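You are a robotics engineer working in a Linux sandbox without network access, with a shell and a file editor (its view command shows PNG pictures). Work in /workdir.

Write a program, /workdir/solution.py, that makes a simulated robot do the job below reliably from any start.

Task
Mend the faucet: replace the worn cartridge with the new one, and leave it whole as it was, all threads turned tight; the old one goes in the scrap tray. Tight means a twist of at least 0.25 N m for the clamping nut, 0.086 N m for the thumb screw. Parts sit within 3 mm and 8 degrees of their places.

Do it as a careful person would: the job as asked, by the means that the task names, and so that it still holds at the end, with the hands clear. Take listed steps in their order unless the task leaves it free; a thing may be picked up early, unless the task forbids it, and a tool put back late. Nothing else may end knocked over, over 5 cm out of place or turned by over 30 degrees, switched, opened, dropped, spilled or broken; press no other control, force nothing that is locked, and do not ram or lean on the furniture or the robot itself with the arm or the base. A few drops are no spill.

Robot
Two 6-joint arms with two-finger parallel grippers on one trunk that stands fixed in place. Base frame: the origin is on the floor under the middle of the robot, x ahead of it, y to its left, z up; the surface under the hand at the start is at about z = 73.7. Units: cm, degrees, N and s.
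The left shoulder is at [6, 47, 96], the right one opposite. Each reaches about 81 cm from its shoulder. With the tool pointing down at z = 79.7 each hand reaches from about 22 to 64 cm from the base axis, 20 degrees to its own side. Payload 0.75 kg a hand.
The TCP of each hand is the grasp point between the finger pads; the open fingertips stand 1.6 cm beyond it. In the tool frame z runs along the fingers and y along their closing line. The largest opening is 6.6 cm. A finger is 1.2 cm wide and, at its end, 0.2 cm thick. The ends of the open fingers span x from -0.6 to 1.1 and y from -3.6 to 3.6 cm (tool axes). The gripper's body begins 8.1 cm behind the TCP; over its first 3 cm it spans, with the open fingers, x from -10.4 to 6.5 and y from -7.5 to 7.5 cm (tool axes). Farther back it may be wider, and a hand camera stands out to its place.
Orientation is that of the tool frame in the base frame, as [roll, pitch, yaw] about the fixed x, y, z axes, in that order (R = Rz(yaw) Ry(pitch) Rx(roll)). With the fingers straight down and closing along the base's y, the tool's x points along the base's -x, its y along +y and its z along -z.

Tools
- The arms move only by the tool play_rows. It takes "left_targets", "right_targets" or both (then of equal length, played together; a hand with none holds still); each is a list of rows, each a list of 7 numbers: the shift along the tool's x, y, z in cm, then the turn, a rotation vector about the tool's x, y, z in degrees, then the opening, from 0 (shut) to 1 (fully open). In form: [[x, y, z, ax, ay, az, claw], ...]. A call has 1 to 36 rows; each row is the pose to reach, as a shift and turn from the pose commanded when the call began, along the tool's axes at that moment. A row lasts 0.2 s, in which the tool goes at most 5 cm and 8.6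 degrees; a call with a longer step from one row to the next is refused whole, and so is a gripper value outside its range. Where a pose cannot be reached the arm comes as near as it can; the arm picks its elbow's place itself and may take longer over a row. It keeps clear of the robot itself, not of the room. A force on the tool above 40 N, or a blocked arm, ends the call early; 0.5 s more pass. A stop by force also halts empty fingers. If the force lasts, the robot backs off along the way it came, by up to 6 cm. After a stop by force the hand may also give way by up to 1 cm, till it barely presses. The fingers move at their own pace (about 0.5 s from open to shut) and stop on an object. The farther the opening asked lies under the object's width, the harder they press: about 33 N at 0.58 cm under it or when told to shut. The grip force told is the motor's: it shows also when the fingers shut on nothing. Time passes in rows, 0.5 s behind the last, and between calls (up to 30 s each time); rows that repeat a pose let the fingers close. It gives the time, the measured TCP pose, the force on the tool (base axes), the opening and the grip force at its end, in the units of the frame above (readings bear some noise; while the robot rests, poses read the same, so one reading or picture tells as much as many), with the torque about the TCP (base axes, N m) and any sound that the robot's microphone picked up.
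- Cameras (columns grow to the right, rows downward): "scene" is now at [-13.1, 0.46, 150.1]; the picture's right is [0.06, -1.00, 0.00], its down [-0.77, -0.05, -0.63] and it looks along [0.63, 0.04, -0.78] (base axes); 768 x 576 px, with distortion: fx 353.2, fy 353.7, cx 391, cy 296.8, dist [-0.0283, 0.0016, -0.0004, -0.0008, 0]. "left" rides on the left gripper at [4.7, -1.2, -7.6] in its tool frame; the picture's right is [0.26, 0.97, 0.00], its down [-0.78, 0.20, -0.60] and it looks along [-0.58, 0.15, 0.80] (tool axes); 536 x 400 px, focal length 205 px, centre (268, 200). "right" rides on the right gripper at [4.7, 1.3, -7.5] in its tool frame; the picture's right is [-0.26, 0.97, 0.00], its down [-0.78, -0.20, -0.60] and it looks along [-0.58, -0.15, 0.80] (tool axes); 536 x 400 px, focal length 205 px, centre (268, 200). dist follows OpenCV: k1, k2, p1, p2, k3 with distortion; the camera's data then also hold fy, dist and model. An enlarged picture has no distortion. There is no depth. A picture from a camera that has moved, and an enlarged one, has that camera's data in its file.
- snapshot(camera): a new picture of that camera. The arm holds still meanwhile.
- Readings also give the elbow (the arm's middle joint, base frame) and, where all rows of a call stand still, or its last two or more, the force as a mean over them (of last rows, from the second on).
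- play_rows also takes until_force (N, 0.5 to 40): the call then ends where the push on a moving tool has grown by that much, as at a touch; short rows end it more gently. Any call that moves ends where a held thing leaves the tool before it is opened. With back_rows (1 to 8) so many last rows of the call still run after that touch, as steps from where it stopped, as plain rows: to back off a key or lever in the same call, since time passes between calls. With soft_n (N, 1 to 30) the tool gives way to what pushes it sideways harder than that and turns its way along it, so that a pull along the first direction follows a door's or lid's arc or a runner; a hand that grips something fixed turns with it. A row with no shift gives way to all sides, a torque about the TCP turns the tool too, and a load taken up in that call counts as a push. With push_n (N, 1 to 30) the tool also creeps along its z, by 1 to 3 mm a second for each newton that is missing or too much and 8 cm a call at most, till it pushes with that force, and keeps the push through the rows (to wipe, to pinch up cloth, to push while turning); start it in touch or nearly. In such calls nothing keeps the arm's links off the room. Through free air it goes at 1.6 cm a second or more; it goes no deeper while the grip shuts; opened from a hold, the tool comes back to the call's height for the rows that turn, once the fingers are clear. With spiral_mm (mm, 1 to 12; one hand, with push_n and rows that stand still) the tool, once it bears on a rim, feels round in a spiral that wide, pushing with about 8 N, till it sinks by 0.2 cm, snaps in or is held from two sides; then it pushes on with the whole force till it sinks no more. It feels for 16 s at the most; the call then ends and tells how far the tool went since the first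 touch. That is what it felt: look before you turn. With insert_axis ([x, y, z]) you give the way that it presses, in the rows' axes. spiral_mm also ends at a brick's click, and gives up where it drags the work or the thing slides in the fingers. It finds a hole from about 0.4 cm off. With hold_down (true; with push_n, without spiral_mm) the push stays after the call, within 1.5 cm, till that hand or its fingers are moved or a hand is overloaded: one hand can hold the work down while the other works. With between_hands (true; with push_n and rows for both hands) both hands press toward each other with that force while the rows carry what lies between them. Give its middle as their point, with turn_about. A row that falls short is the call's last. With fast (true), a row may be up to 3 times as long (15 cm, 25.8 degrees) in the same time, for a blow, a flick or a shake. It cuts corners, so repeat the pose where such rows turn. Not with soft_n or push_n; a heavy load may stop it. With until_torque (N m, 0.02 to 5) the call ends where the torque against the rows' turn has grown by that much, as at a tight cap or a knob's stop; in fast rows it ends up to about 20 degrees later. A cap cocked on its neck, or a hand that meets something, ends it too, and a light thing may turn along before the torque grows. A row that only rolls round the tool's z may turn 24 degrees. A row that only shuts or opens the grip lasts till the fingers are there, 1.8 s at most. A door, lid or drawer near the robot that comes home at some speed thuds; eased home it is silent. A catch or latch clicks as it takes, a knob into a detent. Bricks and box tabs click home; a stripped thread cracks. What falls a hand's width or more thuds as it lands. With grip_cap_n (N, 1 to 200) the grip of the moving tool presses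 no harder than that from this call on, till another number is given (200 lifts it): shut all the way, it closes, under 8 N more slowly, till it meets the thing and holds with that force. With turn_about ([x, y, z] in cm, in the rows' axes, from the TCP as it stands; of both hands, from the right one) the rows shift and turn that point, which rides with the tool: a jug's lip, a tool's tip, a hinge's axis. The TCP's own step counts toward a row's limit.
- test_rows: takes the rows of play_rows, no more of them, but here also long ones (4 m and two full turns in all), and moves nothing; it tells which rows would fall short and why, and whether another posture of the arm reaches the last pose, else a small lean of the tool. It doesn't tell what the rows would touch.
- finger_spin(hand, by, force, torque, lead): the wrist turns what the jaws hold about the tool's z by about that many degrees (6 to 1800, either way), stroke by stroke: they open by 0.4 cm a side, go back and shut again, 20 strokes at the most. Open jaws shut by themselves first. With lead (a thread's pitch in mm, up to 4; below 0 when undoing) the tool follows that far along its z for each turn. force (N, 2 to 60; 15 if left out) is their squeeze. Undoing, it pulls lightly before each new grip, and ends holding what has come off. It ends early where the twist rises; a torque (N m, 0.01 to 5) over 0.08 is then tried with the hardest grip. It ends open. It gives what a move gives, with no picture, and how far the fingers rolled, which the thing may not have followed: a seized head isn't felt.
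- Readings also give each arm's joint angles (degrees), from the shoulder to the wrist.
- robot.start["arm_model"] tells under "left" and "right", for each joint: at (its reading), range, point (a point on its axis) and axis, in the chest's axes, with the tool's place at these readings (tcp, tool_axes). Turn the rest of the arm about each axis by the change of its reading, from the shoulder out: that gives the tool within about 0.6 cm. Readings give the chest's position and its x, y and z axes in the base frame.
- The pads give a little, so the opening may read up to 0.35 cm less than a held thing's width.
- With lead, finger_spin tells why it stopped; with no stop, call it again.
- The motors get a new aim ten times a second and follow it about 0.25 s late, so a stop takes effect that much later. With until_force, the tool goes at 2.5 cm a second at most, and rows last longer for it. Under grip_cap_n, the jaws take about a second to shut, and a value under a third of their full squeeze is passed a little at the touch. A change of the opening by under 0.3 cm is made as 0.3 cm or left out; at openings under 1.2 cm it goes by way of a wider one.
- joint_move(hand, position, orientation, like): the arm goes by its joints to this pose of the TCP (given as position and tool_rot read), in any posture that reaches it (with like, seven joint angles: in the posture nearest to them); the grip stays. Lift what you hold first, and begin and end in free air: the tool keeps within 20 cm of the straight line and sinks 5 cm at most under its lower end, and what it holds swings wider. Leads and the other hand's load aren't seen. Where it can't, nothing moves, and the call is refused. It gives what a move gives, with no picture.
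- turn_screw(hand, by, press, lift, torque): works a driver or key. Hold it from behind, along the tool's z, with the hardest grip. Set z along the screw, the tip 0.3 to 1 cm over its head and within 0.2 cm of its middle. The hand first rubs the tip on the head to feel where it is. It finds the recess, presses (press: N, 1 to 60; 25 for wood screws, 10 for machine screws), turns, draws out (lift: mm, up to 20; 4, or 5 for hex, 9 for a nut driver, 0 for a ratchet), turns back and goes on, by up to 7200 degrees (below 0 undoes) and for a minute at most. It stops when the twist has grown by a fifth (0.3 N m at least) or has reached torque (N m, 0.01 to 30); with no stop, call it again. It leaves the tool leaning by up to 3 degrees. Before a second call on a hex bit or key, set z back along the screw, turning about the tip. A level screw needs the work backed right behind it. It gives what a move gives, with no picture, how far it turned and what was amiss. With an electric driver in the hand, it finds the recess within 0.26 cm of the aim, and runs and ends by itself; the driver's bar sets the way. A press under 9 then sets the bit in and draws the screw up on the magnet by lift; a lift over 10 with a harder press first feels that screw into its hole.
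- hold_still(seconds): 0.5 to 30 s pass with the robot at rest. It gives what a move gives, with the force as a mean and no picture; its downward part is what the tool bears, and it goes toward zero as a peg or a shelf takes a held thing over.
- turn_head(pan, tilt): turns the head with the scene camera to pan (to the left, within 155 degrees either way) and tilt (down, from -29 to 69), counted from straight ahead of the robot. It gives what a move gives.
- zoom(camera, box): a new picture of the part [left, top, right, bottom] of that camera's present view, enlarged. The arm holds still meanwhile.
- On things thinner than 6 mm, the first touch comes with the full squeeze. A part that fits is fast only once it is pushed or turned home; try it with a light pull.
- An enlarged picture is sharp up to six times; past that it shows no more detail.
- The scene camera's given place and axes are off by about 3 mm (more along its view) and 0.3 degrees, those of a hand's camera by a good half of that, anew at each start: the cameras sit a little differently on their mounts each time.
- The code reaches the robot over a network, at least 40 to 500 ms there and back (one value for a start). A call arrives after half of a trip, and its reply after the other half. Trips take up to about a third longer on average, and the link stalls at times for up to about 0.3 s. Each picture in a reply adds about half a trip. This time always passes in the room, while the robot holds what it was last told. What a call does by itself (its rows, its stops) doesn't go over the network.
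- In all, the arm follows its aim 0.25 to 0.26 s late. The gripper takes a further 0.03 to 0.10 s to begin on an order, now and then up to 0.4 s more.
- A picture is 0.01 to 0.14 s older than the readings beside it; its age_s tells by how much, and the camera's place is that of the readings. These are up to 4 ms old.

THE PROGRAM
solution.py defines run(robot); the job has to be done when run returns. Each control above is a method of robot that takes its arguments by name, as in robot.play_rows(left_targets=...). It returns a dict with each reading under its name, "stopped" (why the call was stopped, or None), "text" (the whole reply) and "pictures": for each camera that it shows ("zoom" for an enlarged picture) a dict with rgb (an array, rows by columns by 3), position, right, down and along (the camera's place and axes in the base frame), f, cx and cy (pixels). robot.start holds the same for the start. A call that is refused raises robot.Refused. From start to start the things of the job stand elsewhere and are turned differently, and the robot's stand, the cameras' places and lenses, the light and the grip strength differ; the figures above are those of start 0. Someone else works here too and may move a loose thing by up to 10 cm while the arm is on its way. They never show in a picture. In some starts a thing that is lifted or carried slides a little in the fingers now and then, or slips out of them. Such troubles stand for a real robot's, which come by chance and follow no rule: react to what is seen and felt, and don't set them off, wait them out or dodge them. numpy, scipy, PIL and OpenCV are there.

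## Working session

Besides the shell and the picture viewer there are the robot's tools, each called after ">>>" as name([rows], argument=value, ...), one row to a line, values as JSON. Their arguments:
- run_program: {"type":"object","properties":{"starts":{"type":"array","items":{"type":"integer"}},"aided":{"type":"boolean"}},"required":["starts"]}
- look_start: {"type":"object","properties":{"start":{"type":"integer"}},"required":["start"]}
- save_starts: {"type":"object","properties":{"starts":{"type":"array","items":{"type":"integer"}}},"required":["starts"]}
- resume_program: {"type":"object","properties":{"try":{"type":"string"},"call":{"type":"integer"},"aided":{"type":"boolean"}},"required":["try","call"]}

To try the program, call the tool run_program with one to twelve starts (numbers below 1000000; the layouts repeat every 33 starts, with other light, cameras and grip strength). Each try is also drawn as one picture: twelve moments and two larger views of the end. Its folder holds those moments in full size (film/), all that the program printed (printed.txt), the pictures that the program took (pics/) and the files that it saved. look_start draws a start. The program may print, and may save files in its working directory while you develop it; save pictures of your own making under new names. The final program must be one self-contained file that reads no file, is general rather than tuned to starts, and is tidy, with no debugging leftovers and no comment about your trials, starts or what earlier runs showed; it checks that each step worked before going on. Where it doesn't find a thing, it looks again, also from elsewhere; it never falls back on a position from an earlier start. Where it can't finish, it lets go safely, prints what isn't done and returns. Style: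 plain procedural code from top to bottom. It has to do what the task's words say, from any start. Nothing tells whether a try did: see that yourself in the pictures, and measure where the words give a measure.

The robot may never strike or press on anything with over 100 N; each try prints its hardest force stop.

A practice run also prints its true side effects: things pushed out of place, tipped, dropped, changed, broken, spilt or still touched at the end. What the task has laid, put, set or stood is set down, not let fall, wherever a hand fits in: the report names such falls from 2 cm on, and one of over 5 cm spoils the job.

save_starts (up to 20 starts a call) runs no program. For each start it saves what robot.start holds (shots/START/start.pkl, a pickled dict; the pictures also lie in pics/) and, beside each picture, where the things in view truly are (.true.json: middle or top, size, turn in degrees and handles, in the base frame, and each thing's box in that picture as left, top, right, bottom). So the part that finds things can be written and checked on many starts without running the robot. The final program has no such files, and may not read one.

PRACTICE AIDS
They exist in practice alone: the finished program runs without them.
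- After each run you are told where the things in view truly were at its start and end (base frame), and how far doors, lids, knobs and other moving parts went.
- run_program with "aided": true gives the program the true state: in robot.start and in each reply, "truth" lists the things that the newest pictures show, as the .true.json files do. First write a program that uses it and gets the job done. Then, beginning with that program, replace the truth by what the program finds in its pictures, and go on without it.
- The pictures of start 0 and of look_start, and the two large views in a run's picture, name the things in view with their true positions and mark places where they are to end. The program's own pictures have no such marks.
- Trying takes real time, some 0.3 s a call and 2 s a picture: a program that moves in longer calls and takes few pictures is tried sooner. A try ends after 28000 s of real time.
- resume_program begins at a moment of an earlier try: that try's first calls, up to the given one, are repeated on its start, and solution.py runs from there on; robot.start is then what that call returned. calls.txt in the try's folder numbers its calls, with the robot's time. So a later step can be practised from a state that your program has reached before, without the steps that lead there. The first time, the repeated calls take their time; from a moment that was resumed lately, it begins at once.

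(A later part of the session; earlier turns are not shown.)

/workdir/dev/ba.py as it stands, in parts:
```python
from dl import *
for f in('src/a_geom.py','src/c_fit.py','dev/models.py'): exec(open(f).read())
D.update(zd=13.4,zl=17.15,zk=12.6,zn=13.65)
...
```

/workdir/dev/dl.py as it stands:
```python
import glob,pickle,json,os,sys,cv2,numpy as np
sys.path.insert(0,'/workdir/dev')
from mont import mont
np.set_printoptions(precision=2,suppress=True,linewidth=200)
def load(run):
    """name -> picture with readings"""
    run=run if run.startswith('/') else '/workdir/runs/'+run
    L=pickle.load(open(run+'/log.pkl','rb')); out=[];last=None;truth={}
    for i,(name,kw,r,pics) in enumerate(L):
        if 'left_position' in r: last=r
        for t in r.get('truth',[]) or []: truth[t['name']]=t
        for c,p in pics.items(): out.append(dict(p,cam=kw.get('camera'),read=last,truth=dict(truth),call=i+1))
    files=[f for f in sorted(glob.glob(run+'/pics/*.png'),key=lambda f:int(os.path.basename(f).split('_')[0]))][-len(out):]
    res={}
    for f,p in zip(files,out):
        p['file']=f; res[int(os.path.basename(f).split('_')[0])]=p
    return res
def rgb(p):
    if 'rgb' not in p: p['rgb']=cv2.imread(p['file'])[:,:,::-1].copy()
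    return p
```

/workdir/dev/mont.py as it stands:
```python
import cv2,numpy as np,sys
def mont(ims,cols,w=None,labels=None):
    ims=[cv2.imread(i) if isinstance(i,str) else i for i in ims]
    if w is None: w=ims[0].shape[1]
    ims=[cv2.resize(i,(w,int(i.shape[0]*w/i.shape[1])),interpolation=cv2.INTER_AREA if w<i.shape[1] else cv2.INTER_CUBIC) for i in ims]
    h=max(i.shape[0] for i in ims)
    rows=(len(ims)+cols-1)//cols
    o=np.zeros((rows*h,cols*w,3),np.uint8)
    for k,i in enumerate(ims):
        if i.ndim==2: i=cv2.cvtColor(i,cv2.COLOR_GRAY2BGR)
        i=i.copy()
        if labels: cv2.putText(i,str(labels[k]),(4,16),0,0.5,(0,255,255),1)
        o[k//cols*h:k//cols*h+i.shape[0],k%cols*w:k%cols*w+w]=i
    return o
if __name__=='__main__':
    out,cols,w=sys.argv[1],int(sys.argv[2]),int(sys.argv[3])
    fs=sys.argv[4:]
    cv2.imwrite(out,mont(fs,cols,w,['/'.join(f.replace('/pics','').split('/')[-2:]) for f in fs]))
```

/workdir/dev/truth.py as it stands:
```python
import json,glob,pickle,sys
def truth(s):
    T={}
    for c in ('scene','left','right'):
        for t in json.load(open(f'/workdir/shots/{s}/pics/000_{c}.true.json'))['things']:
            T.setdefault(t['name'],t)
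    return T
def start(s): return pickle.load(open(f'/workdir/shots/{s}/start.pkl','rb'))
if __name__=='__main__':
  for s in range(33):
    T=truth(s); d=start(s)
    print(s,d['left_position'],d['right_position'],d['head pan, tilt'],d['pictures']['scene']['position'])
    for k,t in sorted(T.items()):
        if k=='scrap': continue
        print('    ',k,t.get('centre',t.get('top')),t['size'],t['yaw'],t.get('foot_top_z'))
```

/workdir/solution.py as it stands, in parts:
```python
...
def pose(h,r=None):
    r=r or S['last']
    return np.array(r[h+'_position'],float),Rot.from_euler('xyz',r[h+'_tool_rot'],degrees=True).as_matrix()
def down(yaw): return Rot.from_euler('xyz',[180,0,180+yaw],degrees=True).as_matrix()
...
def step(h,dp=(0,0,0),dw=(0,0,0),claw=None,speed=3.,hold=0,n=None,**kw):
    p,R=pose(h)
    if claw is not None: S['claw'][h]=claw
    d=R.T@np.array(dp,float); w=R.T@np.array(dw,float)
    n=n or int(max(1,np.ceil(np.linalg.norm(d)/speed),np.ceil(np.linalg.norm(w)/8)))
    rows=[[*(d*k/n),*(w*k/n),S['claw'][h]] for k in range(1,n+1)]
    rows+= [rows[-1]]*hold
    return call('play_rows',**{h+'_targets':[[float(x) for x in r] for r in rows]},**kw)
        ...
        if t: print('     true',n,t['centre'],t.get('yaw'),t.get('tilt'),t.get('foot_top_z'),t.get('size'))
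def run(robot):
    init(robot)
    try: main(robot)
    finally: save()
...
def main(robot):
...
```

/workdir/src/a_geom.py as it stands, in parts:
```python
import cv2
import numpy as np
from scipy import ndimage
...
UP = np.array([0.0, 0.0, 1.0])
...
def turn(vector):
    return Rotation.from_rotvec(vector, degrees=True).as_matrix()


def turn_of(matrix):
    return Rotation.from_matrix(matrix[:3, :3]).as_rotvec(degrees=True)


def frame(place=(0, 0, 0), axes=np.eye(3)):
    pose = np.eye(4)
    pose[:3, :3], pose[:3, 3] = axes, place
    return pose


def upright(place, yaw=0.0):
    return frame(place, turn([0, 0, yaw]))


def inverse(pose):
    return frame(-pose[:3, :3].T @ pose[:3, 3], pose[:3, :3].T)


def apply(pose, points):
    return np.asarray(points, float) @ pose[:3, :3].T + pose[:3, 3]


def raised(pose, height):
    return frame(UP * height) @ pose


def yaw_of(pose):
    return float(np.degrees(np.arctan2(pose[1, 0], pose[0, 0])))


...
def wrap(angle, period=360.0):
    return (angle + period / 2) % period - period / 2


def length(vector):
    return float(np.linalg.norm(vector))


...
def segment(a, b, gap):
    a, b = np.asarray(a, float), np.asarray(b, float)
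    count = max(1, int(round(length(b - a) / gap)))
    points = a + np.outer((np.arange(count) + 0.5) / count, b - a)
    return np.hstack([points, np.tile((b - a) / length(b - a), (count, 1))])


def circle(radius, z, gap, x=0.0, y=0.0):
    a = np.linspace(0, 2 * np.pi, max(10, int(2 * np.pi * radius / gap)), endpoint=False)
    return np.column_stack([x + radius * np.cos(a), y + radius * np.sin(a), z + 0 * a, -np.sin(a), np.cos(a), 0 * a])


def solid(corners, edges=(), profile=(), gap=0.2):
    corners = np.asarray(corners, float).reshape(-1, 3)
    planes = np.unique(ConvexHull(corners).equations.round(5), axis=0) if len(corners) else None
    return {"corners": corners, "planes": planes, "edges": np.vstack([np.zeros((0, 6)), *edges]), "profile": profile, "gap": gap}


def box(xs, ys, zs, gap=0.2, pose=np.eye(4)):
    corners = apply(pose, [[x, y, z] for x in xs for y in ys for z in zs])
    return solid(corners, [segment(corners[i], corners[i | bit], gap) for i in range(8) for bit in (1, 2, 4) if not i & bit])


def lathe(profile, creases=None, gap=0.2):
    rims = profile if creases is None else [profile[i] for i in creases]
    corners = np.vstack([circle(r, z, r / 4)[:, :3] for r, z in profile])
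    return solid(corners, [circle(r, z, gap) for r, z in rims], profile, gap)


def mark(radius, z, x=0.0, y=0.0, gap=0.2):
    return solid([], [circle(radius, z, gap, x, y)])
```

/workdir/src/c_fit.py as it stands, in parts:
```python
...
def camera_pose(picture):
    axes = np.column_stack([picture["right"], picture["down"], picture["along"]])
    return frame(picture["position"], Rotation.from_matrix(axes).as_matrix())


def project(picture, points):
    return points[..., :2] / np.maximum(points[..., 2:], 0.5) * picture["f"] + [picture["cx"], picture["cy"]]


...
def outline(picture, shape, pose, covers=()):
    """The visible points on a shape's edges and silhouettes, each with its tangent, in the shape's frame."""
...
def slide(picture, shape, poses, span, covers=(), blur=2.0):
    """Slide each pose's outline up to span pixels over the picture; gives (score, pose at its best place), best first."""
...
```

```bash
cd /workdir && python3 - <<'E'
s=open('src/a_geom.py').read()
s=s.replace("import cv2\n","from types import SimpleNamespace\n\nimport cv2\n",1)
s+='''

def lifted(shape, z):
    return [dict(piece, corners=piece["corners"] + UP * z, edges=piece["edges"] + [0, 0, z, 0, 0, 0],
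                 planes=None if piece["planes"] is None else piece["planes"] @ frame(-UP * z),
                 profile=[(r, h + z) for r, h in piece["profile"]]) for piece in shape]
'''
open('src/a_geom.py','w').write(s)
E
cat > src/b_shapes.py <<'E'


# ---------------------------------------------------------------- the things of the job
# Each frame has z up along the thing's axis. The spout and the handle point along -x, the cartridge's wide lug along -y.

STAND = [box((-7.5, 7.5), (-10, 10), (3.59, 6.13), 0.4),
         box((-9.91, 9.91), (6.02, 10), (0.1, 3.59), 0.4), box((-9.91, 9.91), (-10, -6.02), (0.1, 3.59), 0.4),
         lathe([(2.86, 6.13), (2.86, 6.655)], [1], 0.3), lathe([(2.567, 6.85), (2.567, 13.395)], [1], 0.3),
         solid([[x, y, z - drop] for x, z in ((-2, 10.49), (-11, 10.89)) for y in (-1.58, 1.58) for drop in (0, 1.6)],
               [segment([-3, y, 9.99], [-10, y, 10.29], 0.4) for y in (-1.58, 1.58)]),
         lathe([(1.836, 13.395), (1.836, 14.56)]), mark(1.545, 14.56)]
HANDLE_SECTION = [(-0.915, 0.3), (0.915, 0.3), (-0.6, 0), (0.6, 0), (-0.6, 0.6), (0.6, 0.6)]
CARTRIDGE = [lathe([(1.51, 0), (1.51, 3.17)]), lathe([(1.0, 3.17), (1.0, 4.29)]),
             box((-0.49, 0.49), (-0.49, 0.49), (4.29, 6.6), 0.12), mark(0.21, 6.6),
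             box((-0.42, 0.42), (-1.83, -1.3), (1.245, 1.98), 0.12), box((-0.27, 0.27), (1.3, 1.83), (1.245, 1.98), 0.12)]
SHAPE = {
    "worn cartridge": CARTRIDGE,
    "new cartridge": CARTRIDGE,
    "nut": [lathe([(2.228, 0), (2.228, 2.357), (2.1, 2.484)], [0, 2]), mark(1.106, 2.484)],
    "dome": [lathe([(2.562, 0)] + [(1.579 + 0.983 * np.cos(a), 2.627 + 0.983 * np.sin(a)) for a in np.linspace(0, np.pi / 2, 10)], [0]),
             mark(1.232, 3.61)],
    "lever": [lathe([(1.964, 0), (1.964, 2.19), (1.749, 2.406)]),
              mark(0.18, 2.406, -1.21, 0.605), mark(0.18, 2.406, -1.21, -0.605), mark(0.25, 2.406),
              solid([[x, y, z - drop] for x, z in ((-1.7, 1.89), (-8.47, 3.05)) for y, drop in HANDLE_SECTION],
                    [segment([-1.7, y, 1.89 - drop], [-8.47, y, 3.05 - drop], 0.3) for y, drop in HANDLE_SECTION[:4]])],
    "screw": [lathe([(0.88, 0), (0.88, 1.237), (0.805, 1.313)], [0, 2], 0.12), lathe([(0.2, -1.2), (0.2, 0)], [0])],
}
SEAT = {"worn cartridge": 12.6, "new cartridge": 12.6, "nut": 13.71, "dome": 13.4, "lever": 17.25, "screw": 19.66}


def faucet_shape(parts):
    return STAND + [piece for name in parts for piece in lifted(SHAPE[name], SEAT[name])]


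def finger_shape(width):
    blade = [(x, y, 1.65) for x in (-0.65, 0.68) for y in (-0.03, 0.3)] + [(x, y, -4.3) for x in (-2.1, 2.1) for y in (-0.03, 3)]
    root = [(x, y, z) for x in (-3, 3) for y in (0.6, 3.2) for z in (-4.3, -8)]
    return [solid([[x, side * (width / 2 + y), z] for x, y, z in corners]) for corners in (blade, root) for side in (-1, 1)]
E
cat > src/d_arm.py <<'E'


# ---------------------------------------------------------------- the arms
# arm.aim is the commanded pose, arm.read the measured one; arm.shift and arm.twist lead from there to the true one.

FULL_WIDTH = 6.6
FLANGE = turn([0, 90, 0])
STIFFNESS = np.array([75.0, 460, 400, 18, 65, 18])


def chain(arm, angles):
    """The tool's pose at these joint angles, and each joint's axis and place."""
    axes, place, joints = np.eye(3), arm.shoulder, []
    for angle, axis, link in zip(angles, (2, 1, 1, 0, 1, 0), (0, arm.links[0], arm.links[1], 0, 0, arm.links[2])):
        joints.append((axes[:, axis], place))
        axes = axes @ turn(np.eye(3)[axis] * angle)
        place = place + axes[:, 0] * link
    return frame(place, axes @ FLANGE), joints


def joint_angles(arm, pose):
    upper, fore, hand = arm.links
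    wrist = pose[:3, 3] - hand * pose[:3, 2] - arm.shoulder
    elbow = np.arccos(np.clip((wrist @ wrist - upper ** 2 - fore ** 2) / (2 * upper * fore), -1, 1))
    lift = np.arctan2(wrist[2], np.hypot(*wrist[:2])) + np.arctan2(fore * np.sin(elbow), upper + fore * np.cos(elbow))
    heading = np.arctan2(wrist[1], wrist[0])
    rest = Rotation.from_euler("ZY", [heading, elbow - lift]).as_matrix().T @ pose[:3, :3] @ FLANGE.T
    return np.degrees([heading, -lift, elbow, np.arctan2(rest[1, 0], -rest[2, 0]),
                       np.arccos(np.clip(rest[0, 0], -1, 1)), np.arctan2(rest[0, 1], rest[0, 2])])


def make_arm(robot, side):
    model = robot.start["arm_model"][side]
    chest = frame(robot.start["chest position"], np.transpose(robot.start["chest axes"]))
    corners = apply(chest, [model["point"][1], model["point"][3], model["point"][5], model["tcp"]])
    arm = SimpleNamespace(robot=robot, side=side, shoulder=corners[0], links=np.linalg.norm(np.diff(corners, axis=0), axis=1),
                          shift=np.zeros(3), twist=np.eye(3), opening=FULL_WIDTH, aim=None,
                          lag=np.array([[-0.2, -2.0, -0.65, -0.2, -0.35, -0.3], [0.2, -0.35, 0.0, 0.2, 0.35, 0.3]]))
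    note(arm, robot.start)
    arm.camera = inverse(arm.read) @ camera_pose(robot.start["pictures"][side])
    angles = joint_angles(arm, arm.read)
    arm.limits = np.array([sorted(angle + np.sign(axis @ chest[:3, :3] @ model["axis"][j]) * (np.array(model["range"][j]) - model["at"][j]))
                           for j, angle, (axis, _) in zip((0, 1, 3, 4, 5, 6), angles, chain(arm, angles)[1])]).T
    return arm


def note(arm, reply):
    arm.read = frame(reply[arm.side + "_position"], Rotation.from_euler("xyz", reply[arm.side + "_tool_rot"], degrees=True).as_matrix())
    arm.width, arm.torque = reply[arm.side + "_grip_width"], np.array(reply[arm.side + "_torque"])
    return reply


def tool_pose(arm):
    return frame(arm.read[:3, 3] + arm.shift, arm.twist @ arm.read[:3, :3])


def as_read(arm, pose):
    return frame(pose[:3, 3] - arm.shift, arm.twist.T @ pose[:3, :3])


def reaches(arm, pose):
    angles = joint_angles(arm, as_read(arm, pose))
    return angles[2] > 28 and angles[4] > 20 and (angles > arm.limits[0] + 4).all() and (angles < arm.limits[1] - 4).all()


def swing_to(arm, pose):
    """Go by the joints; for free air only."""
    arm.aim = as_read(arm, pose)
    note(arm, arm.robot.joint_move(hand=arm.side, position=arm.aim[:3, 3].tolist(),
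                                   orientation=Rotation.from_matrix(arm.aim[:3, :3]).as_euler("xyz", degrees=True).tolist()))


def between(start, goal, step=4.5, swing=8.0):
    """Poses on the straight way to the goal, at most step cm and swing degrees apart."""
    shift, rotation = goal[:3, 3] - start[:3, 3], turn_of(inverse(start) @ goal)
    count = max(1, int(np.ceil(max(length(shift) / step, length(rotation) / swing))))
    return [frame(start[:3, 3] + shift * k / count, start[:3, :3] @ turn(rotation * k / count)) for k in range(1, count + 1)]


def play(arm, aims):
    """Command these poses one after the other; tells whether the robot let all of them run."""
    aims = [pose for a, b in zip([arm.aim] + aims, aims) for pose in between(a, b, 4.9, 8.5)]
    for first in range(0, len(aims), 36):
        steps = [inverse(arm.aim) @ pose for pose in aims[first:first + 36]]
        rows = [np.r_[step[:3, 3], turn_of(step), arm.opening / FULL_WIDTH].tolist() for step in steps]
        if note(arm, arm.robot.play_rows(**{arm.side + "_targets": rows}))["stopped"]:
            swing_to(arm, tool_pose(arm))
            return False
        arm.aim = aims[first:first + 36][-1]
    return True


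def follow(arm, path, push=None):
    """Lead the tool along true poses, commanding each joint ahead by the lag that its friction and load give it.

    With push, the tool is in touch and bears down by that many newtons; without, the lags are learnt anew at the end.
    """
    start = last = joint_angles(arm, arm.read)
    way, aims = np.zeros(6), []
    for pose in path:
        angles = joint_angles(arm, as_read(arm, pose))
        way, last = np.clip(way + (angles - last) / 0.08, -1, 1), angles
        order = angles + arm.lag.mean(axis=0) + way * (arm.lag[1] - arm.lag[0]) / 2
        if push:
            order += [-push * np.cross(axis, pose[:3, 3] - place)[2] for axis, place in chain(arm, angles)[1]] / STIFFNESS
        aims.append(chain(arm, order)[0])
    done = play(arm, aims + aims[-1:])
    reached = joint_angles(arm, arm.read)
    TRACE.append((arm.side, start, last, way, order, reached, push, len(path)))
    if done and push is None:
        for j in np.flatnonzero((abs(way) == 1) & (abs(last - reached) < 1.5)):
            arm.lag[int(way[j] > 0), j] += 0.7 * (last - reached)[j]
    return done


def move(arm, goal, step=4.0, push=None):
    return follow(arm, between(tool_pose(arm), goal, step), push)


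def settle(arm, goal, within=0.08, tries=6):
    for _ in range(tries):
        if length((tool_pose(arm) - goal)[:3, 3]) < within and length(turn_of(inverse(goal) @ tool_pose(arm))) < 0.6:
            return True
        move(arm, goal, 1.0)
    return False


def set_grip(arm, opening, force=200):
    arm.opening = opening
    note(arm, arm.robot.play_rows(grip_cap_n=force, **{arm.side + "_targets": [[0, 0, 0, 0, 0, 0, opening / FULL_WIDTH]] * 2}))


def pointing_down(place, yaw=0.0, lean=0.0):
    """The tool with its camera behind it as it faces along yaw, and its fingers swung forward from the vertical by lean."""
    return frame(place, turn([0, 0, yaw]) @ turn([0, 180 - lean, 0]))
E
cat > dev/wrap.py <<'E'

# ================= dev wrapper
import pickle, time, base64, traceback
np.set_printoptions(precision=2, suppress=True, linewidth=200)
LOG = []; TRACE = []; TRUTH = {}; CHECK = {}
class Logged:
    def __init__(s, robot):
        s._r = robot; s.start = robot.start; s.Refused = robot.Refused; s.last = robot.start
        for t in robot.start.get('truth') or []: TRUTH[t['name']] = t
    def __getattr__(s, name):
        def f(**kw):
            r = getattr(s._r, name)(**kw)
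            for t in r.get('truth') or []: TRUTH[t['name']] = t
            if 'left_position' in r: s.last = r
            LOG.append((name, kw, {k: v for k, v in r.items() if k != 'pictures'}, {c: {k: v for k, v in p.items() if k != 'rgb'} for c, p in r.get('pictures', {}).items()}))
            if r.get('stopped') or 'heard' in r.get('text', ''):
                print('   [%d] %s' % (len(LOG) + BASE, name), r.get('stopped') or '', [l for l in r['text'].split('\n') if 'heard' in l])
            return r
        return f
def tr(*names):
    for n in names:
        t = TRUTH.get(n)
        if t: print('     true', n, t['centre'], t.get('yaw'), t.get('tilt'), t.get('foot_top_z'))
def show(arm, tag=''):
    r = arm.robot.last; T = tool_pose(arm)
    print('[%d]' % (len(LOG) + BASE), tag, 't', r['t'], T[:3, 3], 'z', T[:3, 2][:2] * 57.3, 'yaw %.1f' % wrap(yaw_of(T) + 180), 'F', r.get(arm.side + '_mean force', r[arm.side + '_force']), 'T', r[arm.side + '_torque'], 'w', arm.width, r[arm.side + '_grasp_force'])
def checkpoint(job, tag=''):
    arms = job.arms.values(); rob = job.robot
    for a in [job, *arms]: a.robot = None
    CHECK[len(LOG) + BASE] = pickle.dumps(job)
    for a in [job, *arms]: a.robot = rob
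    print('== checkpoint', len(LOG) + BASE, tag)
def restore(robot):
    job = pickle.loads(base64.b64decode(STATE))
    for a in [job, *job.arms.values()]: a.robot = robot
    return job
def run(robot):
    LOG.clear(); TRACE.clear(); TRUTH.clear(); CHECK.clear(); t0 = time.time()
    try: main(Logged(robot))
    except Exception: print(traceback.format_exc())
    finally:
        pickle.dump(LOG, open('log.pkl', 'wb')); pickle.dump(TRACE, open('trace.pkl', 'wb')); pickle.dump(CHECK, open('check.pkl', 'wb'))
        print('calls', len(LOG), 'pictures', sum(len(l[3]) for l in LOG), 'real %.0f s' % (time.time() - t0))
E
cat > dev/mk.py <<'E'
"""python3 dev/mk.py dev/xN.py [try call]  -> solution.py"""
import sys,glob,pickle,base64
src=''.join(open(f).read() for f in sorted(glob.glob('/workdir/src/*.py')))
src=src.replace('def run(robot):','def real_run(robot):')
src+=open('/workdir/dev/wrap.py').read()
if len(sys.argv)>2:
    c=int(sys.argv[3]); src+='BASE=%d\nSTATE=%r\n'%(c,base64.b64encode(pickle.load(open('/workdir/runs/%s/check.pkl'%sys.argv[2],'rb'))[c]))
else: src+='BASE=0\n'
src+=open(sys.argv[1]).read()
open('/workdir/solution.py','w').write(src)
compile(src,'s','exec')
E
cat > dev/all.py <<'E'
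import glob,sys
sys.path.insert(0,'/workdir/dev')
TRACE=[]
for f in sorted(glob.glob('/workdir/src/*.py')): exec(compile(open(f).read(),f,'exec'))
from dl import load,rgb
from truth import truth,start
import pickle,time,os
from mont import mont
def draw(p,items,scale=2,gain=1.3):
    im=cv2.resize(cv2.convertScaleAbs(p['rgb'][:,:,::-1],alpha=gain),None,fx=scale,fy=scale,interpolation=cv2.INTER_CUBIC)
    for shape,pose,covers,col in items:
        e=outline(p,shape,pose,covers)
        for u in project(p,apply(pose,e[:,:3])): cv2.circle(im,tuple(int(round(x*16)) for x in (u*scale-.5)),14,col,-1,cv2.LINE_AA,4)
    return im
def sheet(ims,out,cols=3,width=640):
    ims=[cv2.resize(i,(width,int(width*.75)),interpolation=cv2.INTER_AREA) for i in ims]
    while len(ims)%cols: ims.append(ims[0]*0)
    cv2.imwrite(out,np.vstack([np.hstack(ims[i:i+cols]) for i in range(0,len(ims),cols)]))
def label(im,t): cv2.putText(im,t,(5,22),0,.7,(0,255,255),2); return im
def readpose(r,h): return frame(r[h+'_position'],Rotation.from_euler('xyz',r[h+'_tool_rot'],degrees=True).as_matrix())
E
python3 - <<'E'
exec(open('/workdir/dev/all.py').read())
for s in (0,5):
  r=SimpleNamespace(start=start(s))
  for h in('left','right'):
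    a=make_arm(r,h); q=joint_angles(a,a.read); print(q,a.links,a.shoulder,np.abs(chain(a,q)[0]-a.read).max()); print(a.limits); print(a.camera)
print(pointing_down([0,0,0],0,20))
E
```

```text
[-49.14 -78.94  65.34  -0.13 104.37 -49.07] [30.59 29.99 19.97] [ 5.99 47.   96.  ] 3.552713678800501e-15
[[-174.99 -182.74   -9.26 -174.97 -105.07 -175.05]
 [ 175.01   -8.74  166.74  175.03  125.93  174.95]]
[[ 0.26 -0.78 -0.58  4.62]
 [ 0.97  0.2   0.15 -1.29]
 [-0.   -0.6   0.8  -7.56]
 [ 0.    0.    0.    1.  ]]
[ 62.8  -44.31  24.36   0.17 110.93  62.55] [30.58 30.01 19.97] [  5.99 -47.    96.  ] 1.4210854715202004e-14
[[-175.01 -182.96   -8.88 -175.06 -105.24 -174.97]
 [ 174.99   -8.96  167.12  174.94  125.76  175.03]]
[[-0.26 -0.78 -0.58  4.64]
 [ 0.97 -0.2  -0.15  1.34]
 [ 0.   -0.6   0.8  -7.6 ]
 [ 0.    0.    0.    1.  ]]
[-50.18 -71.81  65.09   0.05  97.72 -50.07] [30.59 30.   19.97] [ 6.01 47.   95.99] 1.4210854715202004e-14
[[-175.02 -182.78   -9.26 -174.99 -104.98 -175.12]
 [ 174.98   -8.78  166.74  175.01  126.02  174.88]]
[[ 0.26 -0.78 -0.58  4.62]
 [ 0.97  0.2   0.15 -1.28]
 [-0.   -0.6   0.8  -7.56]
 [ 0.    0.    0.    1.  ]]
[ 61.54 -53.92  38.93   0.01 106.02  61.34] [30.59 30.   19.97] [  6.01 -47.    95.99] 2.842170943040401e-14
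[[-174.99 -182.75   -9.28 -175.01 -104.99 -174.9 ]
 [ 175.01   -8.75  166.72  174.99  126.01  175.1 ]]
[[-0.26 -0.78 -0.58  4.68]
 [ 0.97 -0.21 -0.15  1.3 ]
 [-0.   -0.6   0.8  -7.56]
 [ 0.    0.    0.    1.  ]]
[[-0.94  0.    0.34  0.  ]
 [ 0.    1.    0.    0.  ]
 [-0.34  0.   -0.94  0.  ]
 [ 0.    0.    0.    1.  ]]
```

```bash
cd /workdir && cat > dev/x1.py <<'E'
def true_faucet():
    d = TRUTH['dome shroud']
    return upright([*d['centre'][:2], d['foot_top_z'][0] - 13.4], d['yaw'] + 90)
def sight(arm, F, shape, wide):
    p = arm.robot.snapshot(camera=arm.side)['pictures'][arm.side]
    cov = [(finger_shape(arm.width), inverse(arm.camera))]
    P = inverse(tool_pose(arm) @ arm.camera) @ F
    sc = 0
    if wide: sc, P = slide(p, shape, [P @ upright(0, a) for a in range(-8, 9, 2)], 36, cov)[0]
    P, s = fit(p, shape, P, [1, 1, 1, 5, 5, 5], cov, 6, (0, 0, 15))
    P, s = fit(p, shape, P, [1, 1, 1, 5, 5, 5], cov, 3, (0, 0, 15))
    T = F @ inverse(P) @ inverse(arm.camera)
    shift, twist = (T - arm.read)[:3, 3], T[:3, :3] @ arm.read[:3, :3].T
    if wide: arm.shift, arm.twist = shift, twist
    return '%.2f %.2f %s %s' % (sc, s, shift, turn_of(twist))
def main(robot):
    L, R = make_arm(robot, 'left'), make_arm(robot, 'right')
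    swing_to(R, pointing_down([30, -45, 112])); swing_to(L, pointing_down([32, 45, 110]))
    robot.snapshot(camera='scene')
    F = true_faucet(); shape = faucet_shape(['dome', 'lever', 'screw'])
    at = lambda d, yaw=-30: pointing_down(F[:3, 3] + d, yaw)
    move(L, at([0, 0, 30])); print('first', sight(L, F, shape, True))
    G = at([0, 0, 25])
    move(L, G); print('second', sight(L, F, shape, True))
    for d in ([2, 0, 0], [-2, 0, 0], [0, 2, 0], [0, -2, 0], [0, 0, 3], [0, 0, -1.5]):
        move(L, frame(d) @ G, 1); e0 = (tool_pose(L) - frame(d) @ G)[:3, 3]; move(L, G, 1); e1 = (tool_pose(L) - G)[:3, 3]; n = len(LOG)
        settle(L, G)
        print(e0, e1, len(LOG) - n, (tool_pose(L) - G)[:3, 3], sight(L, F, shape, False))
    for yaw in (60, 15, -75, -120, -30):
        move(L, at([0, 0, 25], yaw)); print(yaw, (tool_pose(L) - G)[:3, 3], sight(L, F, shape, False))
    move(L, at([0, 18, 25], -60)); print('side', sight(L, F, shape, True))
    move(L, at([0, 18, 10], -90)); print('low', sight(L, F, shape, True))
    print(L.lag)
E
python3 dev/mk.py dev/x1.py
```

```text
(no output)
```

>>> run_program(starts=[0,1,7,13], aided=true)

```text
start 0: the program ran to its end; ended at 60 s after 52 calls; force stops 0; side effects: none; picture: runs/018_start0/film.png
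truly, at the start (base frame, cm): new cartridge middle [24.6, 6.8, 77.0], turned -55.0 degrees; faucet lever middle [35.5, 14.4, 92.4], turned -96.0 degrees; dome shroud middle [38.8, 14.0, 88.8], turned -96.0 degrees; thumb screw middle [38.8, 14.0, 93.4], turned -96.0 degrees; scrap top [33.6, -10.4, 74.1], turned 138.0 degrees; scrap tray middle [33.6, -10.4, 75.1], turned 138.0 degrees; leaflet middle [58.4, -4.1, 86.9], turned -107.0 degrees; drilled block middle [26.0, 35.5, 74.8], turned -96.0 degrees
truly, at the end (base frame, cm): new cartridge middle [24.6, 6.8, 77.0], turned -55.0 degrees; faucet lever middle [35.5, 14.4, 92.4], turned -96.0 degrees; dome shroud middle [38.8, 14.0, 88.8], turned -96.0 degrees; thumb screw middle [38.8, 14.0, 93.4], turned -96.0 degrees; scrap top [33.6, -10.4, 74.1], turned 138.0 degrees; drilled block middle [26.0, 35.5, 74.8], turned -96.0 degrees; dehumidifier switch middle [39.9, -47.4, 72.9], turned to -0.0 degrees (shut 0.0, open 50.0); leaflet middle [58.4, -4.1, 86.9], turned -107.0 degrees; scrap tray middle [33.6, -10.4, 75.1], turned 138.0 degrees
truly, parts that move: dehumidifier switch turns from 0 (shut) to 50 (open) degrees: -0 at the start, -0 to -0 on the way, -0 at the end
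first 0.49 0.64 [ 0.06  0.04 -0.16] [ 0.75 -0.43  2.12]
second 0.53 0.67 [ 0.07  0.04 -0.14] [ 0.75 -0.38  2.07]
[-0.11  0.12  0.03] [-0.06 -0.05  0.13] 2 [-0.02  0.02  0.05] 0.00 0.66 [ 0.1   0.05 -0.15] [ 0.69 -0.23  2.1 ]
[-0.19  0.    0.22] [ 0.02 -0.01  0.2 ] 6 [ 0.18 -0.1   0.22] 0.00 0.65 [ 0.06  0.05 -0.11] [ 0.72 -0.38  2.09]
[ 0.09 -0.21 -0.16] [-0.06 -0.1  -0.05] 2 [ 0.06  0.05 -0.01] 0.00 0.68 [ 0.06  0.05 -0.13] [ 0.73 -0.39  2.16]
[ 0.07  0.04 -0.01] [-0.05 -0.03  0.05] 0 [-0.05 -0.03  0.05] 0.00 0.66 [ 0.08  0.07 -0.15] [ 0.79 -0.36  2.11]
[0.09 0.09 0.01] [-0.    0.03  0.18] 1 [-0.    0.03 -0.06] 0.00 0.64 [ 0.09  0.04 -0.13] [ 0.77 -0.27  2.17]
[ 0.04 -0.03  0.03] [ 0.1  -0.03 -0.01] 2 [0.03 0.04 0.02] 0.00 0.68 [ 0.06  0.06 -0.13] [ 0.75 -0.38  2.09]
60 [-0.02  0.06 -0.39] 0.00 0.66 [ 0.11  0.12 -0.1 ] [ 1.08 -0.49  2.05]
15 [ 0.03 -0.01 -0.18] 0.00 0.67 [ 0.09  0.08 -0.1 ] [ 0.88 -0.61  1.96]
-75 [-0.02  0.    0.06] 0.00 0.65 [ 0.04  0.03 -0.18] [ 0.82 -0.09  2.07]
-120 [0.01 0.09 0.06] 0.00 0.65 [ 0.01  0.1  -0.14] [0.96 0.01 2.03]
-30 [-0.05  0.06 -0.11] 0.00 0.66 [ 0.07  0.03 -0.14] [ 0.76 -0.3   2.12]
side 0.54 0.68 [-0.13  0.5  -0.32] [-0.38 -0.22  1.93]
low 0.61 0.71 [-0.14  0.17  0.04] [0.83 0.17 1.87]
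[[-0.22 -1.76 -0.78 -0.14  0.16 -0.42]
 [ 0.12 -0.23 -0.12  0.08  0.19 -0.05]]
calls 52 pictures 16 real 43 s

start 1: the program ran to its end; ended at 66 s after 59 calls; force stops 0; side effects: none; picture: runs/018_start1/film.png
truly, at the start (base frame, cm): new cartridge middle [30.9, -7.0, 77.4], turned 45.0 degrees; faucet lever middle [35.3, 15.8, 92.8], turned -90.0 degrees; dome shroud middle [38.6, 15.8, 89.3], turned -90.0 degrees; thumb screw middle [38.6, 15.8, 93.8], turned -90.0 degrees; scrap top [36.5, -16.2, 74.5], turned 0.0 degrees; scrap tray middle [36.5, -16.2, 75.5], turned 0.0 degrees; drilled block middle [23.8, 35.9, 75.2], turned -90.0 degrees; leaflet middle [62.1, 6.1, 87.4], turned -93.0 degrees
truly, at the end (base frame, cm): new cartridge middle [30.9, -7.0, 77.4], turned 45.0 degrees; faucet lever middle [35.3, 15.8, 92.8], turned -90.0 degrees; dome shroud middle [38.6, 15.8, 89.3], turned -90.0 degrees; thumb screw middle [38.6, 15.8, 93.8], turned -90.0 degrees; scrap top [36.5, -16.2, 74.5], turned 0.0 degrees; drilled block middle [23.8, 35.9, 75.2], turned -90.0 degrees; leaflet middle [62.1, 6.1, 87.4], turned -93.0 degrees; dehumidifier switch middle [45.7, -45.2, 73.3], turned to -0.0 degrees (shut 0.0, open 50.0)
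truly, parts that move: dehumidifier switch turns from 0 (shut) to 50 (open) degrees: -0 at the start, -0 to -0 on the way, -0 at the end
first 0.42 0.67 [-0.09 -0.37 -0.22] [ 1.69 -3.02 -1.2 ]
second 0.55 0.70 [-0.1  -0.3  -0.24] [ 1.72 -3.04 -1.6 ]
[0.02 0.13 0.07] [0.09 0.08 0.21] 1 [0.02 0.03 0.  ] 0.00 0.70 [-0.09 -0.34 -0.28] [ 1.76 -2.96 -1.52]
[ 0.07 -0.    0.11] [ 0.06  0.07 -0.04] 6 [-0.04  0.08 -0.05] 0.00 0.71 [-0.09 -0.32 -0.26] [ 1.76 -2.99 -1.5 ]
[ 0.06  0.07 -0.12] [ 0.05  0.13 -0.26] 5 [ 0.06 -0.01  0.05] 0.00 0.69 [-0.12 -0.33 -0.24] [ 1.79 -3.   -1.49]
[-0.1   0.03 -0.15] [-0.03 -0.04 -0.16] 1 [-0.05  0.06  0.02] 0.00 0.70 [-0.09 -0.31 -0.26] [ 1.76 -3.03 -1.57]
[ 0.07 -0.01  0.32] [-0.08  0.09  0.12] 5 [-0.   -0.   -0.03] 0.00 0.70 [-0.08 -0.32 -0.28] [ 1.78 -2.99 -1.5 ]
[ 0.1  -0.07 -0.24] [-0.01  0.03  0.28] 2 [-0.03  0.01  0.  ] 0.00 0.70 [-0.08 -0.33 -0.27] [ 1.76 -2.94 -1.53]
60 [ 0.11 -0.09  0.  ] 0.00 0.68 [ 0.1  -0.49 -0.22] [ 2.   -2.66 -1.56]
15 [-0.02  0.02 -0.07] 0.00 0.72 [-0.02 -0.45 -0.28] [ 2.01 -2.92 -1.78]
-75 [ 0.01  0.02 -0.03] 0.00 0.69 [-0.04 -0.17 -0.26] [ 1.52 -2.75 -1.54]
-120 [ 0.02 -0.02 -0.02] 0.00 0.69 [ 0.06 -0.12 -0.3 ] [ 1.56 -2.69 -1.59]
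-30 [-0.02 -0.02 -0.02] 0.00 0.71 [-0.11 -0.33 -0.29] [ 1.73 -3.03 -1.5 ]
side 0.60 0.75 [-0.19  0.27 -0.36] [ 2.16 -2.13 -2.01]
low 0.52 0.72 [-0.18  0.02 -0.38] [ 1.58 -1.93 -3.14]
[[-0.02 -1.39 -0.72 -0.19 -0.24 -0.43]
 [-0.04 -0.15  0.03  0.09  0.05  0.44]]
calls 59 pictures 16 real 46 s

start 7: the program ran to its end; ended at 60 s after 50 calls; force stops 0; side effects: none; picture: runs/018_start7/film.png
truly, at the start (base frame, cm): new cartridge middle [34.1, 4.7, 76.6], turned 155.0 degrees; faucet lever middle [34.9, 18.9, 92.1], turned -87.0 degrees; dome shroud middle [38.2, 19.1, 88.5], turned -87.0 degrees; thumb screw middle [38.2, 19.1, 93.1], turned -87.0 degrees; scrap top [37.8, -13.0, 73.7], turned 3.0 degrees; scrap tray middle [37.8, -13.0, 74.7], turned 3.0 degrees; drilled block middle [22.3, 38.3, 74.4], turned -87.0 degrees; leaflet middle [64.5, -2.3, 86.6], turned -85.0 degrees
truly, at the end (base frame, cm): new cartridge middle [34.1, 4.7, 76.6], turned 155.0 degrees; faucet lever middle [34.9, 18.9, 92.1], turned -87.0 degrees; dome shroud middle [38.2, 19.1, 88.5], turned -87.0 degrees; thumb screw middle [38.2, 19.1, 93.1], turned -87.0 degrees; scrap top [37.8, -13.0, 73.7], turned 3.0 degrees; drilled block middle [22.3, 38.3, 74.4], turned -87.0 degrees; dehumidifier switch middle [48.7, -41.5, 72.6], turned to -0.0 degrees (shut 0.0, open 50.0)
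truly, parts that move: dehumidifier switch turns from 0 (shut) to 50 (open) degrees: -0 at the start, -0 to -0 on the way, -0 at the end
first 0.46 0.69 [-0.07  0.45 -0.  ] [0.54 1.17 1.15]
second 0.52 0.68 [-0.08  0.45  0.07] [0.55 1.12 1.25]
[0.1  0.14 0.03] [ 0.16 -0.02  0.3 ] 6 [-0.15  0.1   0.05] 0.00 0.68 [-0.07  0.46  0.07] [0.53 1.13 1.27]
[ 0.1  -0.06  0.17] [-0.1   0.1   0.09] 1 [ 0.01 -0.02  0.  ] 0.00 0.67 [-0.07  0.46  0.03] [0.51 1.04 1.2 ]
[ 0.   -0.07  0.15] [-0.04 -0.17 -0.03] 1 [-0.02  0.01 -0.07] 0.00 0.69 [-0.08  0.46  0.02] [0.55 1.12 1.22]
[0.15 0.02 0.04] [-0.06  0.01 -0.05] 0 [-0.06  0.01 -0.05] 0.00 0.68 [-0.06  0.47  0.01] [0.5  1.18 1.25]
[ 0.06  0.01 -0.32] [ 0.12 -0.04  0.08] 2 [-0.08  0.    0.  ] 0.00 0.67 [-0.07  0.46  0.01] [0.46 1.18 1.38]
[-0.03  0.06  0.09] [-0.06 -0.03  0.09] 1 [-0.06 -0.02  0.01] 0.00 0.68 [-0.05  0.45  0.04] [0.56 1.11 1.1 ]
60 [0.06 0.04 0.01] 0.00 0.70 [-0.03  0.1   0.11] [0.52 1.33 1.03]
15 [-0.01 -0.03  0.02] 0.00 0.70 [-0.13  0.28  0.1 ] [0.63 1.33 1.01]
-75 [-0.04  0.02  0.06] 0.00 0.67 [0.08 0.51 0.05] [0.38 1.15 1.23]
-120 [ 0.03 -0.03  0.04] 0.00 0.65 [0.19 0.45 0.05] [0.24 0.99 1.14]
-30 [ 0.03 -0.03 -0.11] 0.00 0.69 [-0.08  0.47  0.05] [0.52 0.99 1.19]
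side 0.58 0.70 [-0.34  0.71 -0.22] [-0.99  0.77  1.33]
low 0.48 0.68 [-0.09  0.33 -0.07] [-0.06  0.85  1.65]
[[-0.24 -1.6  -0.85 -0.06 -0.24 -0.19]
 [ 0.1  -0.24  0.08  0.11  0.02 -0.1 ]]
calls 50 pictures 16 real 43 s

start 13: the program ran to its end; ended at 81 s after 50 calls; force stops 0; side effects: none; picture: runs/018_start13/film.png
truly, at the start (base frame, cm): new cartridge middle [36.1, 0.1, 76.8], turned -124.0 degrees; faucet lever middle [34.6, 13.5, 92.2], turned -94.0 degrees; dome shroud middle [37.9, 13.3, 88.6], turned -94.0 degrees; thumb screw middle [37.9, 13.3, 93.2], turned -94.0 degrees; scrap top [33.8, -18.5, 73.9], turned -4.0 degrees; scrap tray middle [33.8, -18.5, 74.9], turned -4.0 degrees; drilled block middle [24.2, 34.2, 74.6], turned -94.0 degrees; leaflet middle [63.7, -3.2, 86.7], turned -88.0 degrees
truly, at the end (base frame, cm): new cartridge middle [36.1, 0.1, 76.8], turned -124.0 degrees; faucet lever middle [34.6, 13.5, 92.2], turned -94.0 degrees; dome shroud middle [37.9, 13.3, 88.6], turned -94.0 degrees; thumb screw middle [37.9, 13.3, 93.2], turned -94.0 degrees; scrap top [33.8, -18.5, 73.9], turned -4.0 degrees; drilled block middle [24.2, 34.2, 74.6], turned -94.0 degrees; dehumidifier switch middle [41.4, -48.1, 72.7], turned to -0.0 degrees (shut 0.0, open 50.0); leaflet middle [63.7, -3.2, 86.7], turned -88.0 degrees
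truly, parts that move: dehumidifier switch turns from 0 (shut) to 50 (open) degrees: -0 at the start, -0 to -0 on the way, -0 at the end
first 0.44 0.62 [-0.33  0.22 -0.03] [-2.08  1.67  0.96]
second 0.51 0.67 [-0.35  0.28 -0.07] [-2.01  1.61  1.34]
[-0.08  0.16 -0.35] [ 0.06 -0.06  0.2 ] 1 [ 0.02 -0.04  0.02] 0.00 0.66 [-0.37  0.28 -0.04] [-2.05  1.61  1.4 ]
[0.04 0.02 0.14] [ 0.18  0.05 -0.07] 3 [0.   0.05 0.06] 0.00 0.66 [-0.34  0.27 -0.05] [-2.07  1.61  1.36]
[-0.11 -0.    0.14] [0.01 0.15 0.21] 3 [-0.02  0.04 -0.06] 0.00 0.66 [-0.37  0.25 -0.04] [-1.98  1.48  1.26]
[-0.03 -0.11 -0.04] [-0.16 -0.25  0.26] 1 [ 0.   -0.04  0.04] 0.00 0.65 [-0.35  0.27 -0.03] [-2.05  1.6   1.4 ]
[ 0.06 -0.01  0.39] [ 0.08  0.02 -0.13] 2 [ 0.04  0.03 -0.01] 0.00 0.65 [-0.38  0.27 -0.05] [-2.09  1.59  1.43]
[-0.06  0.06 -0.14] [-0.05 -0.03 -0.15] 1 [ 0.03 -0.05  0.01] 0.00 0.65 [-0.38  0.27 -0.03] [-2.07  1.59  1.41]
60 [-0.01  0.06  0.01] 0.00 0.63 [-0.38 -0.17  0.04] [-1.61  1.89  1.22]
15 [-0.13 -0.08  0.03] 0.00 0.65 [-0.46  0.07 -0.01] [-1.8   1.56  1.3 ]
-75 [ 0.13  0.13 -0.05] 0.00 0.64 [-0.16  0.38 -0.  ] [-2.28  1.71  1.44]
-120 [-0.05 -0.08  0.17] 0.00 0.65 [ 0.04  0.21 -0.01] [-2.29  1.99  1.1 ]
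-30 [ 0.    0.04 -0.17] 0.00 0.65 [-0.36  0.27 -0.04] [-1.94  1.56  1.51]
side 0.58 0.72 [-0.33  0.79 -0.45] [-4.36  0.49  1.69]
low 0.50 0.66 [ 0.08  0.43 -0.21] [-2.88  0.65  2.94]
[[-0.38 -1.64 -0.83 -0.06 -0.07 -0.32]
 [ 0.02 -0.47  0.14  0.12  0.09 -0.08]]
calls 50 pictures 16 real 51 s
```

```bash
cd /workdir && cat > src/e_look.py <<'E'


# ---------------------------------------------------------------- looking with the hand's camera

def hand_picture(arm):
    return arm.robot.snapshot(camera=arm.side)["pictures"][arm.side]


def finger_covers(arm):
    return [(finger_shape(arm.width), inverse(arm.camera))]


def seen_from(arm, pose):
    return inverse(tool_pose(arm) @ arm.camera) @ pose


def sight(job, arm, picture, covers=(), wide=True):
    """Tell from the faucet in the hand's picture where the hand truly is."""
    shape, covers = faucet_shape(job.mounted), [*finger_covers(arm), *covers]
    pose = seen_from(arm, job.faucet)
    if wide:
        pose = slide(picture, shape, [pose @ upright(0, a) for a in range(-8, 9, 2)], 36, covers)[0][1]
    for reach in (6, 3):
        pose, support = fit(picture, shape, pose, [1, 1, 1, 5, 5, 5], covers, reach, (0, 0, 15))
    if support > 0.5:
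        true = job.faucet @ inverse(arm.camera @ pose)
        arm.shift, arm.twist = (true - arm.read)[:3, 3], true[:3, :3] @ arm.read[:3, :3].T
    print("   sight %.2f" % support, arm.shift, turn_of(arm.twist))
    return support > 0.5


def calibrate(job, arm, poses):
    """Find where the camera sits on the hand: turned about the same place, the hand has to seem to stay there."""
    rows, shifts = [], []
    for pose in poses:
        move(arm, pose)
        if sight(job, arm, hand_picture(arm)):
            rows.append(np.hstack([np.eye(3), tool_pose(arm)[:3, :2]]))
            shifts.append(arm.shift)
    solution = np.linalg.lstsq(np.vstack(rows + [0.1 * np.eye(5)[3:]]), np.hstack(shifts + [0, 0]), rcond=None)[0]
    arm.camera = frame([*solution[3:], 0]) @ arm.camera
    arm.shift = arm.shift - tool_pose(arm)[:3, :2] @ solution[3:]
    print("   calibrate", solution)
E
cat > dev/x2.py <<'E'
TIP = {"worn cartridge": 4.55, "new cartridge": 4.55, "nut": 0.6, "dome": 0.7, "lever": 0.7, "screw": 0.25}
def true_faucet():
    d = TRUTH['dome shroud']
    return upright([*d['centre'][:2], d['foot_top_z'][0] - 13.4], d['yaw'] + 90)
def grip_pose(name, place, yaw, lean=0):
    a = np.radians(lean)
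    return pointing_down(place + UP * (TIP[name] + 0.6 * np.cos(a) + 0.65 * abs(np.sin(a))), yaw, lean) @ frame([0, 0, -1.0])
def seat(job, name): return raised(job.faucet, SEAT[name])
def held(job, arm, name, guess, tag=''):
    p = hand_picture(arm); cov = finger_covers(arm)
    P = inverse(arm.camera) @ guess
    P, s = fit(p, SHAPE[name], P, [.4, .2, .4, 2, 6, 6], cov, 8, (0, 0, TIP[name] + 1))
    H = arm.camera @ P
    print('   held', tag, '%.2f' % s, H[:3, 3], turn_of(inverse(guess) @ H), 'guess', guess[:3, 3])
    return H, p
def main(robot):
    L, R = make_arm(robot, 'left'), make_arm(robot, 'right')
    job = SimpleNamespace(robot=robot, arms={'left': L, 'right': R}, mounted=['worn cartridge', 'nut', 'dome', 'lever', 'screw'])
    swing_to(R, pointing_down([30, -45, 112])); swing_to(L, pointing_down([32, 45, 110]))
    robot.snapshot(camera='scene')
    job.faucet = F = true_faucet()
    job.heading = h = np.degrees(np.arctan2(*(F[:3, 3] - L.shoulder)[1::-1]))
    at = lambda name, yaw, dz=0: grip_pose(name, seat(job, name)[:3, 3] + UP * dz, h + yaw)
    move(L, at('screw', 0, 9)); sight(job, L, hand_picture(L))
    calibrate(job, L, [at('screw', a, 3.5) for a in (90, 0, -90)])
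    settle(L, at('screw', -90, 2)); move(L, at('screw', -90), 1); settle(L, at('screw', -90), .12); show(L, 'at screw')
    checkpoint(job, 'at screw')
    for i in range(8):
        set_grip(L, 0); show(L, 'shut')
        follow(L, [at('screw', a, .035 * i) for a in np.linspace(-90, 90, 24)[1:]], 0); show(L, 'turned'); tr('thumb screw')
        set_grip(L, 3.2)
        follow(L, [at('screw', a, .035 * i) for a in np.linspace(90, -90, 24)[1:]]); settle(L, at('screw', -90, .035 * i), .15)
    tr('thumb screw')
    set_grip(L, 6.6)
    a = yaw_of(F) - h
    move(L, at('lever', a, 3)); sight(job, L, hand_picture(L))
    move(L, at('lever', a), 1); settle(L, at('lever', a), .12)
    checkpoint(job, 'at lever')
    set_grip(L, 0); show(L, 'lever'); g = inverse(tool_pose(L)) @ seat(job, 'lever')
    move(L, at('lever', a, 1), .3, 0); show(L, 'pull'); tr('thumb screw', 'faucet lever')
    move(L, at('lever', a, 4), .5, 0); show(L, 'pull'); tr('thumb screw', 'faucet lever')
    job.hold, p = held(job, L, 'lever', g)
    checkpoint(job, 'lever off')
E
python3 dev/mk.py dev/x2.py
```

```text
(no output)
```

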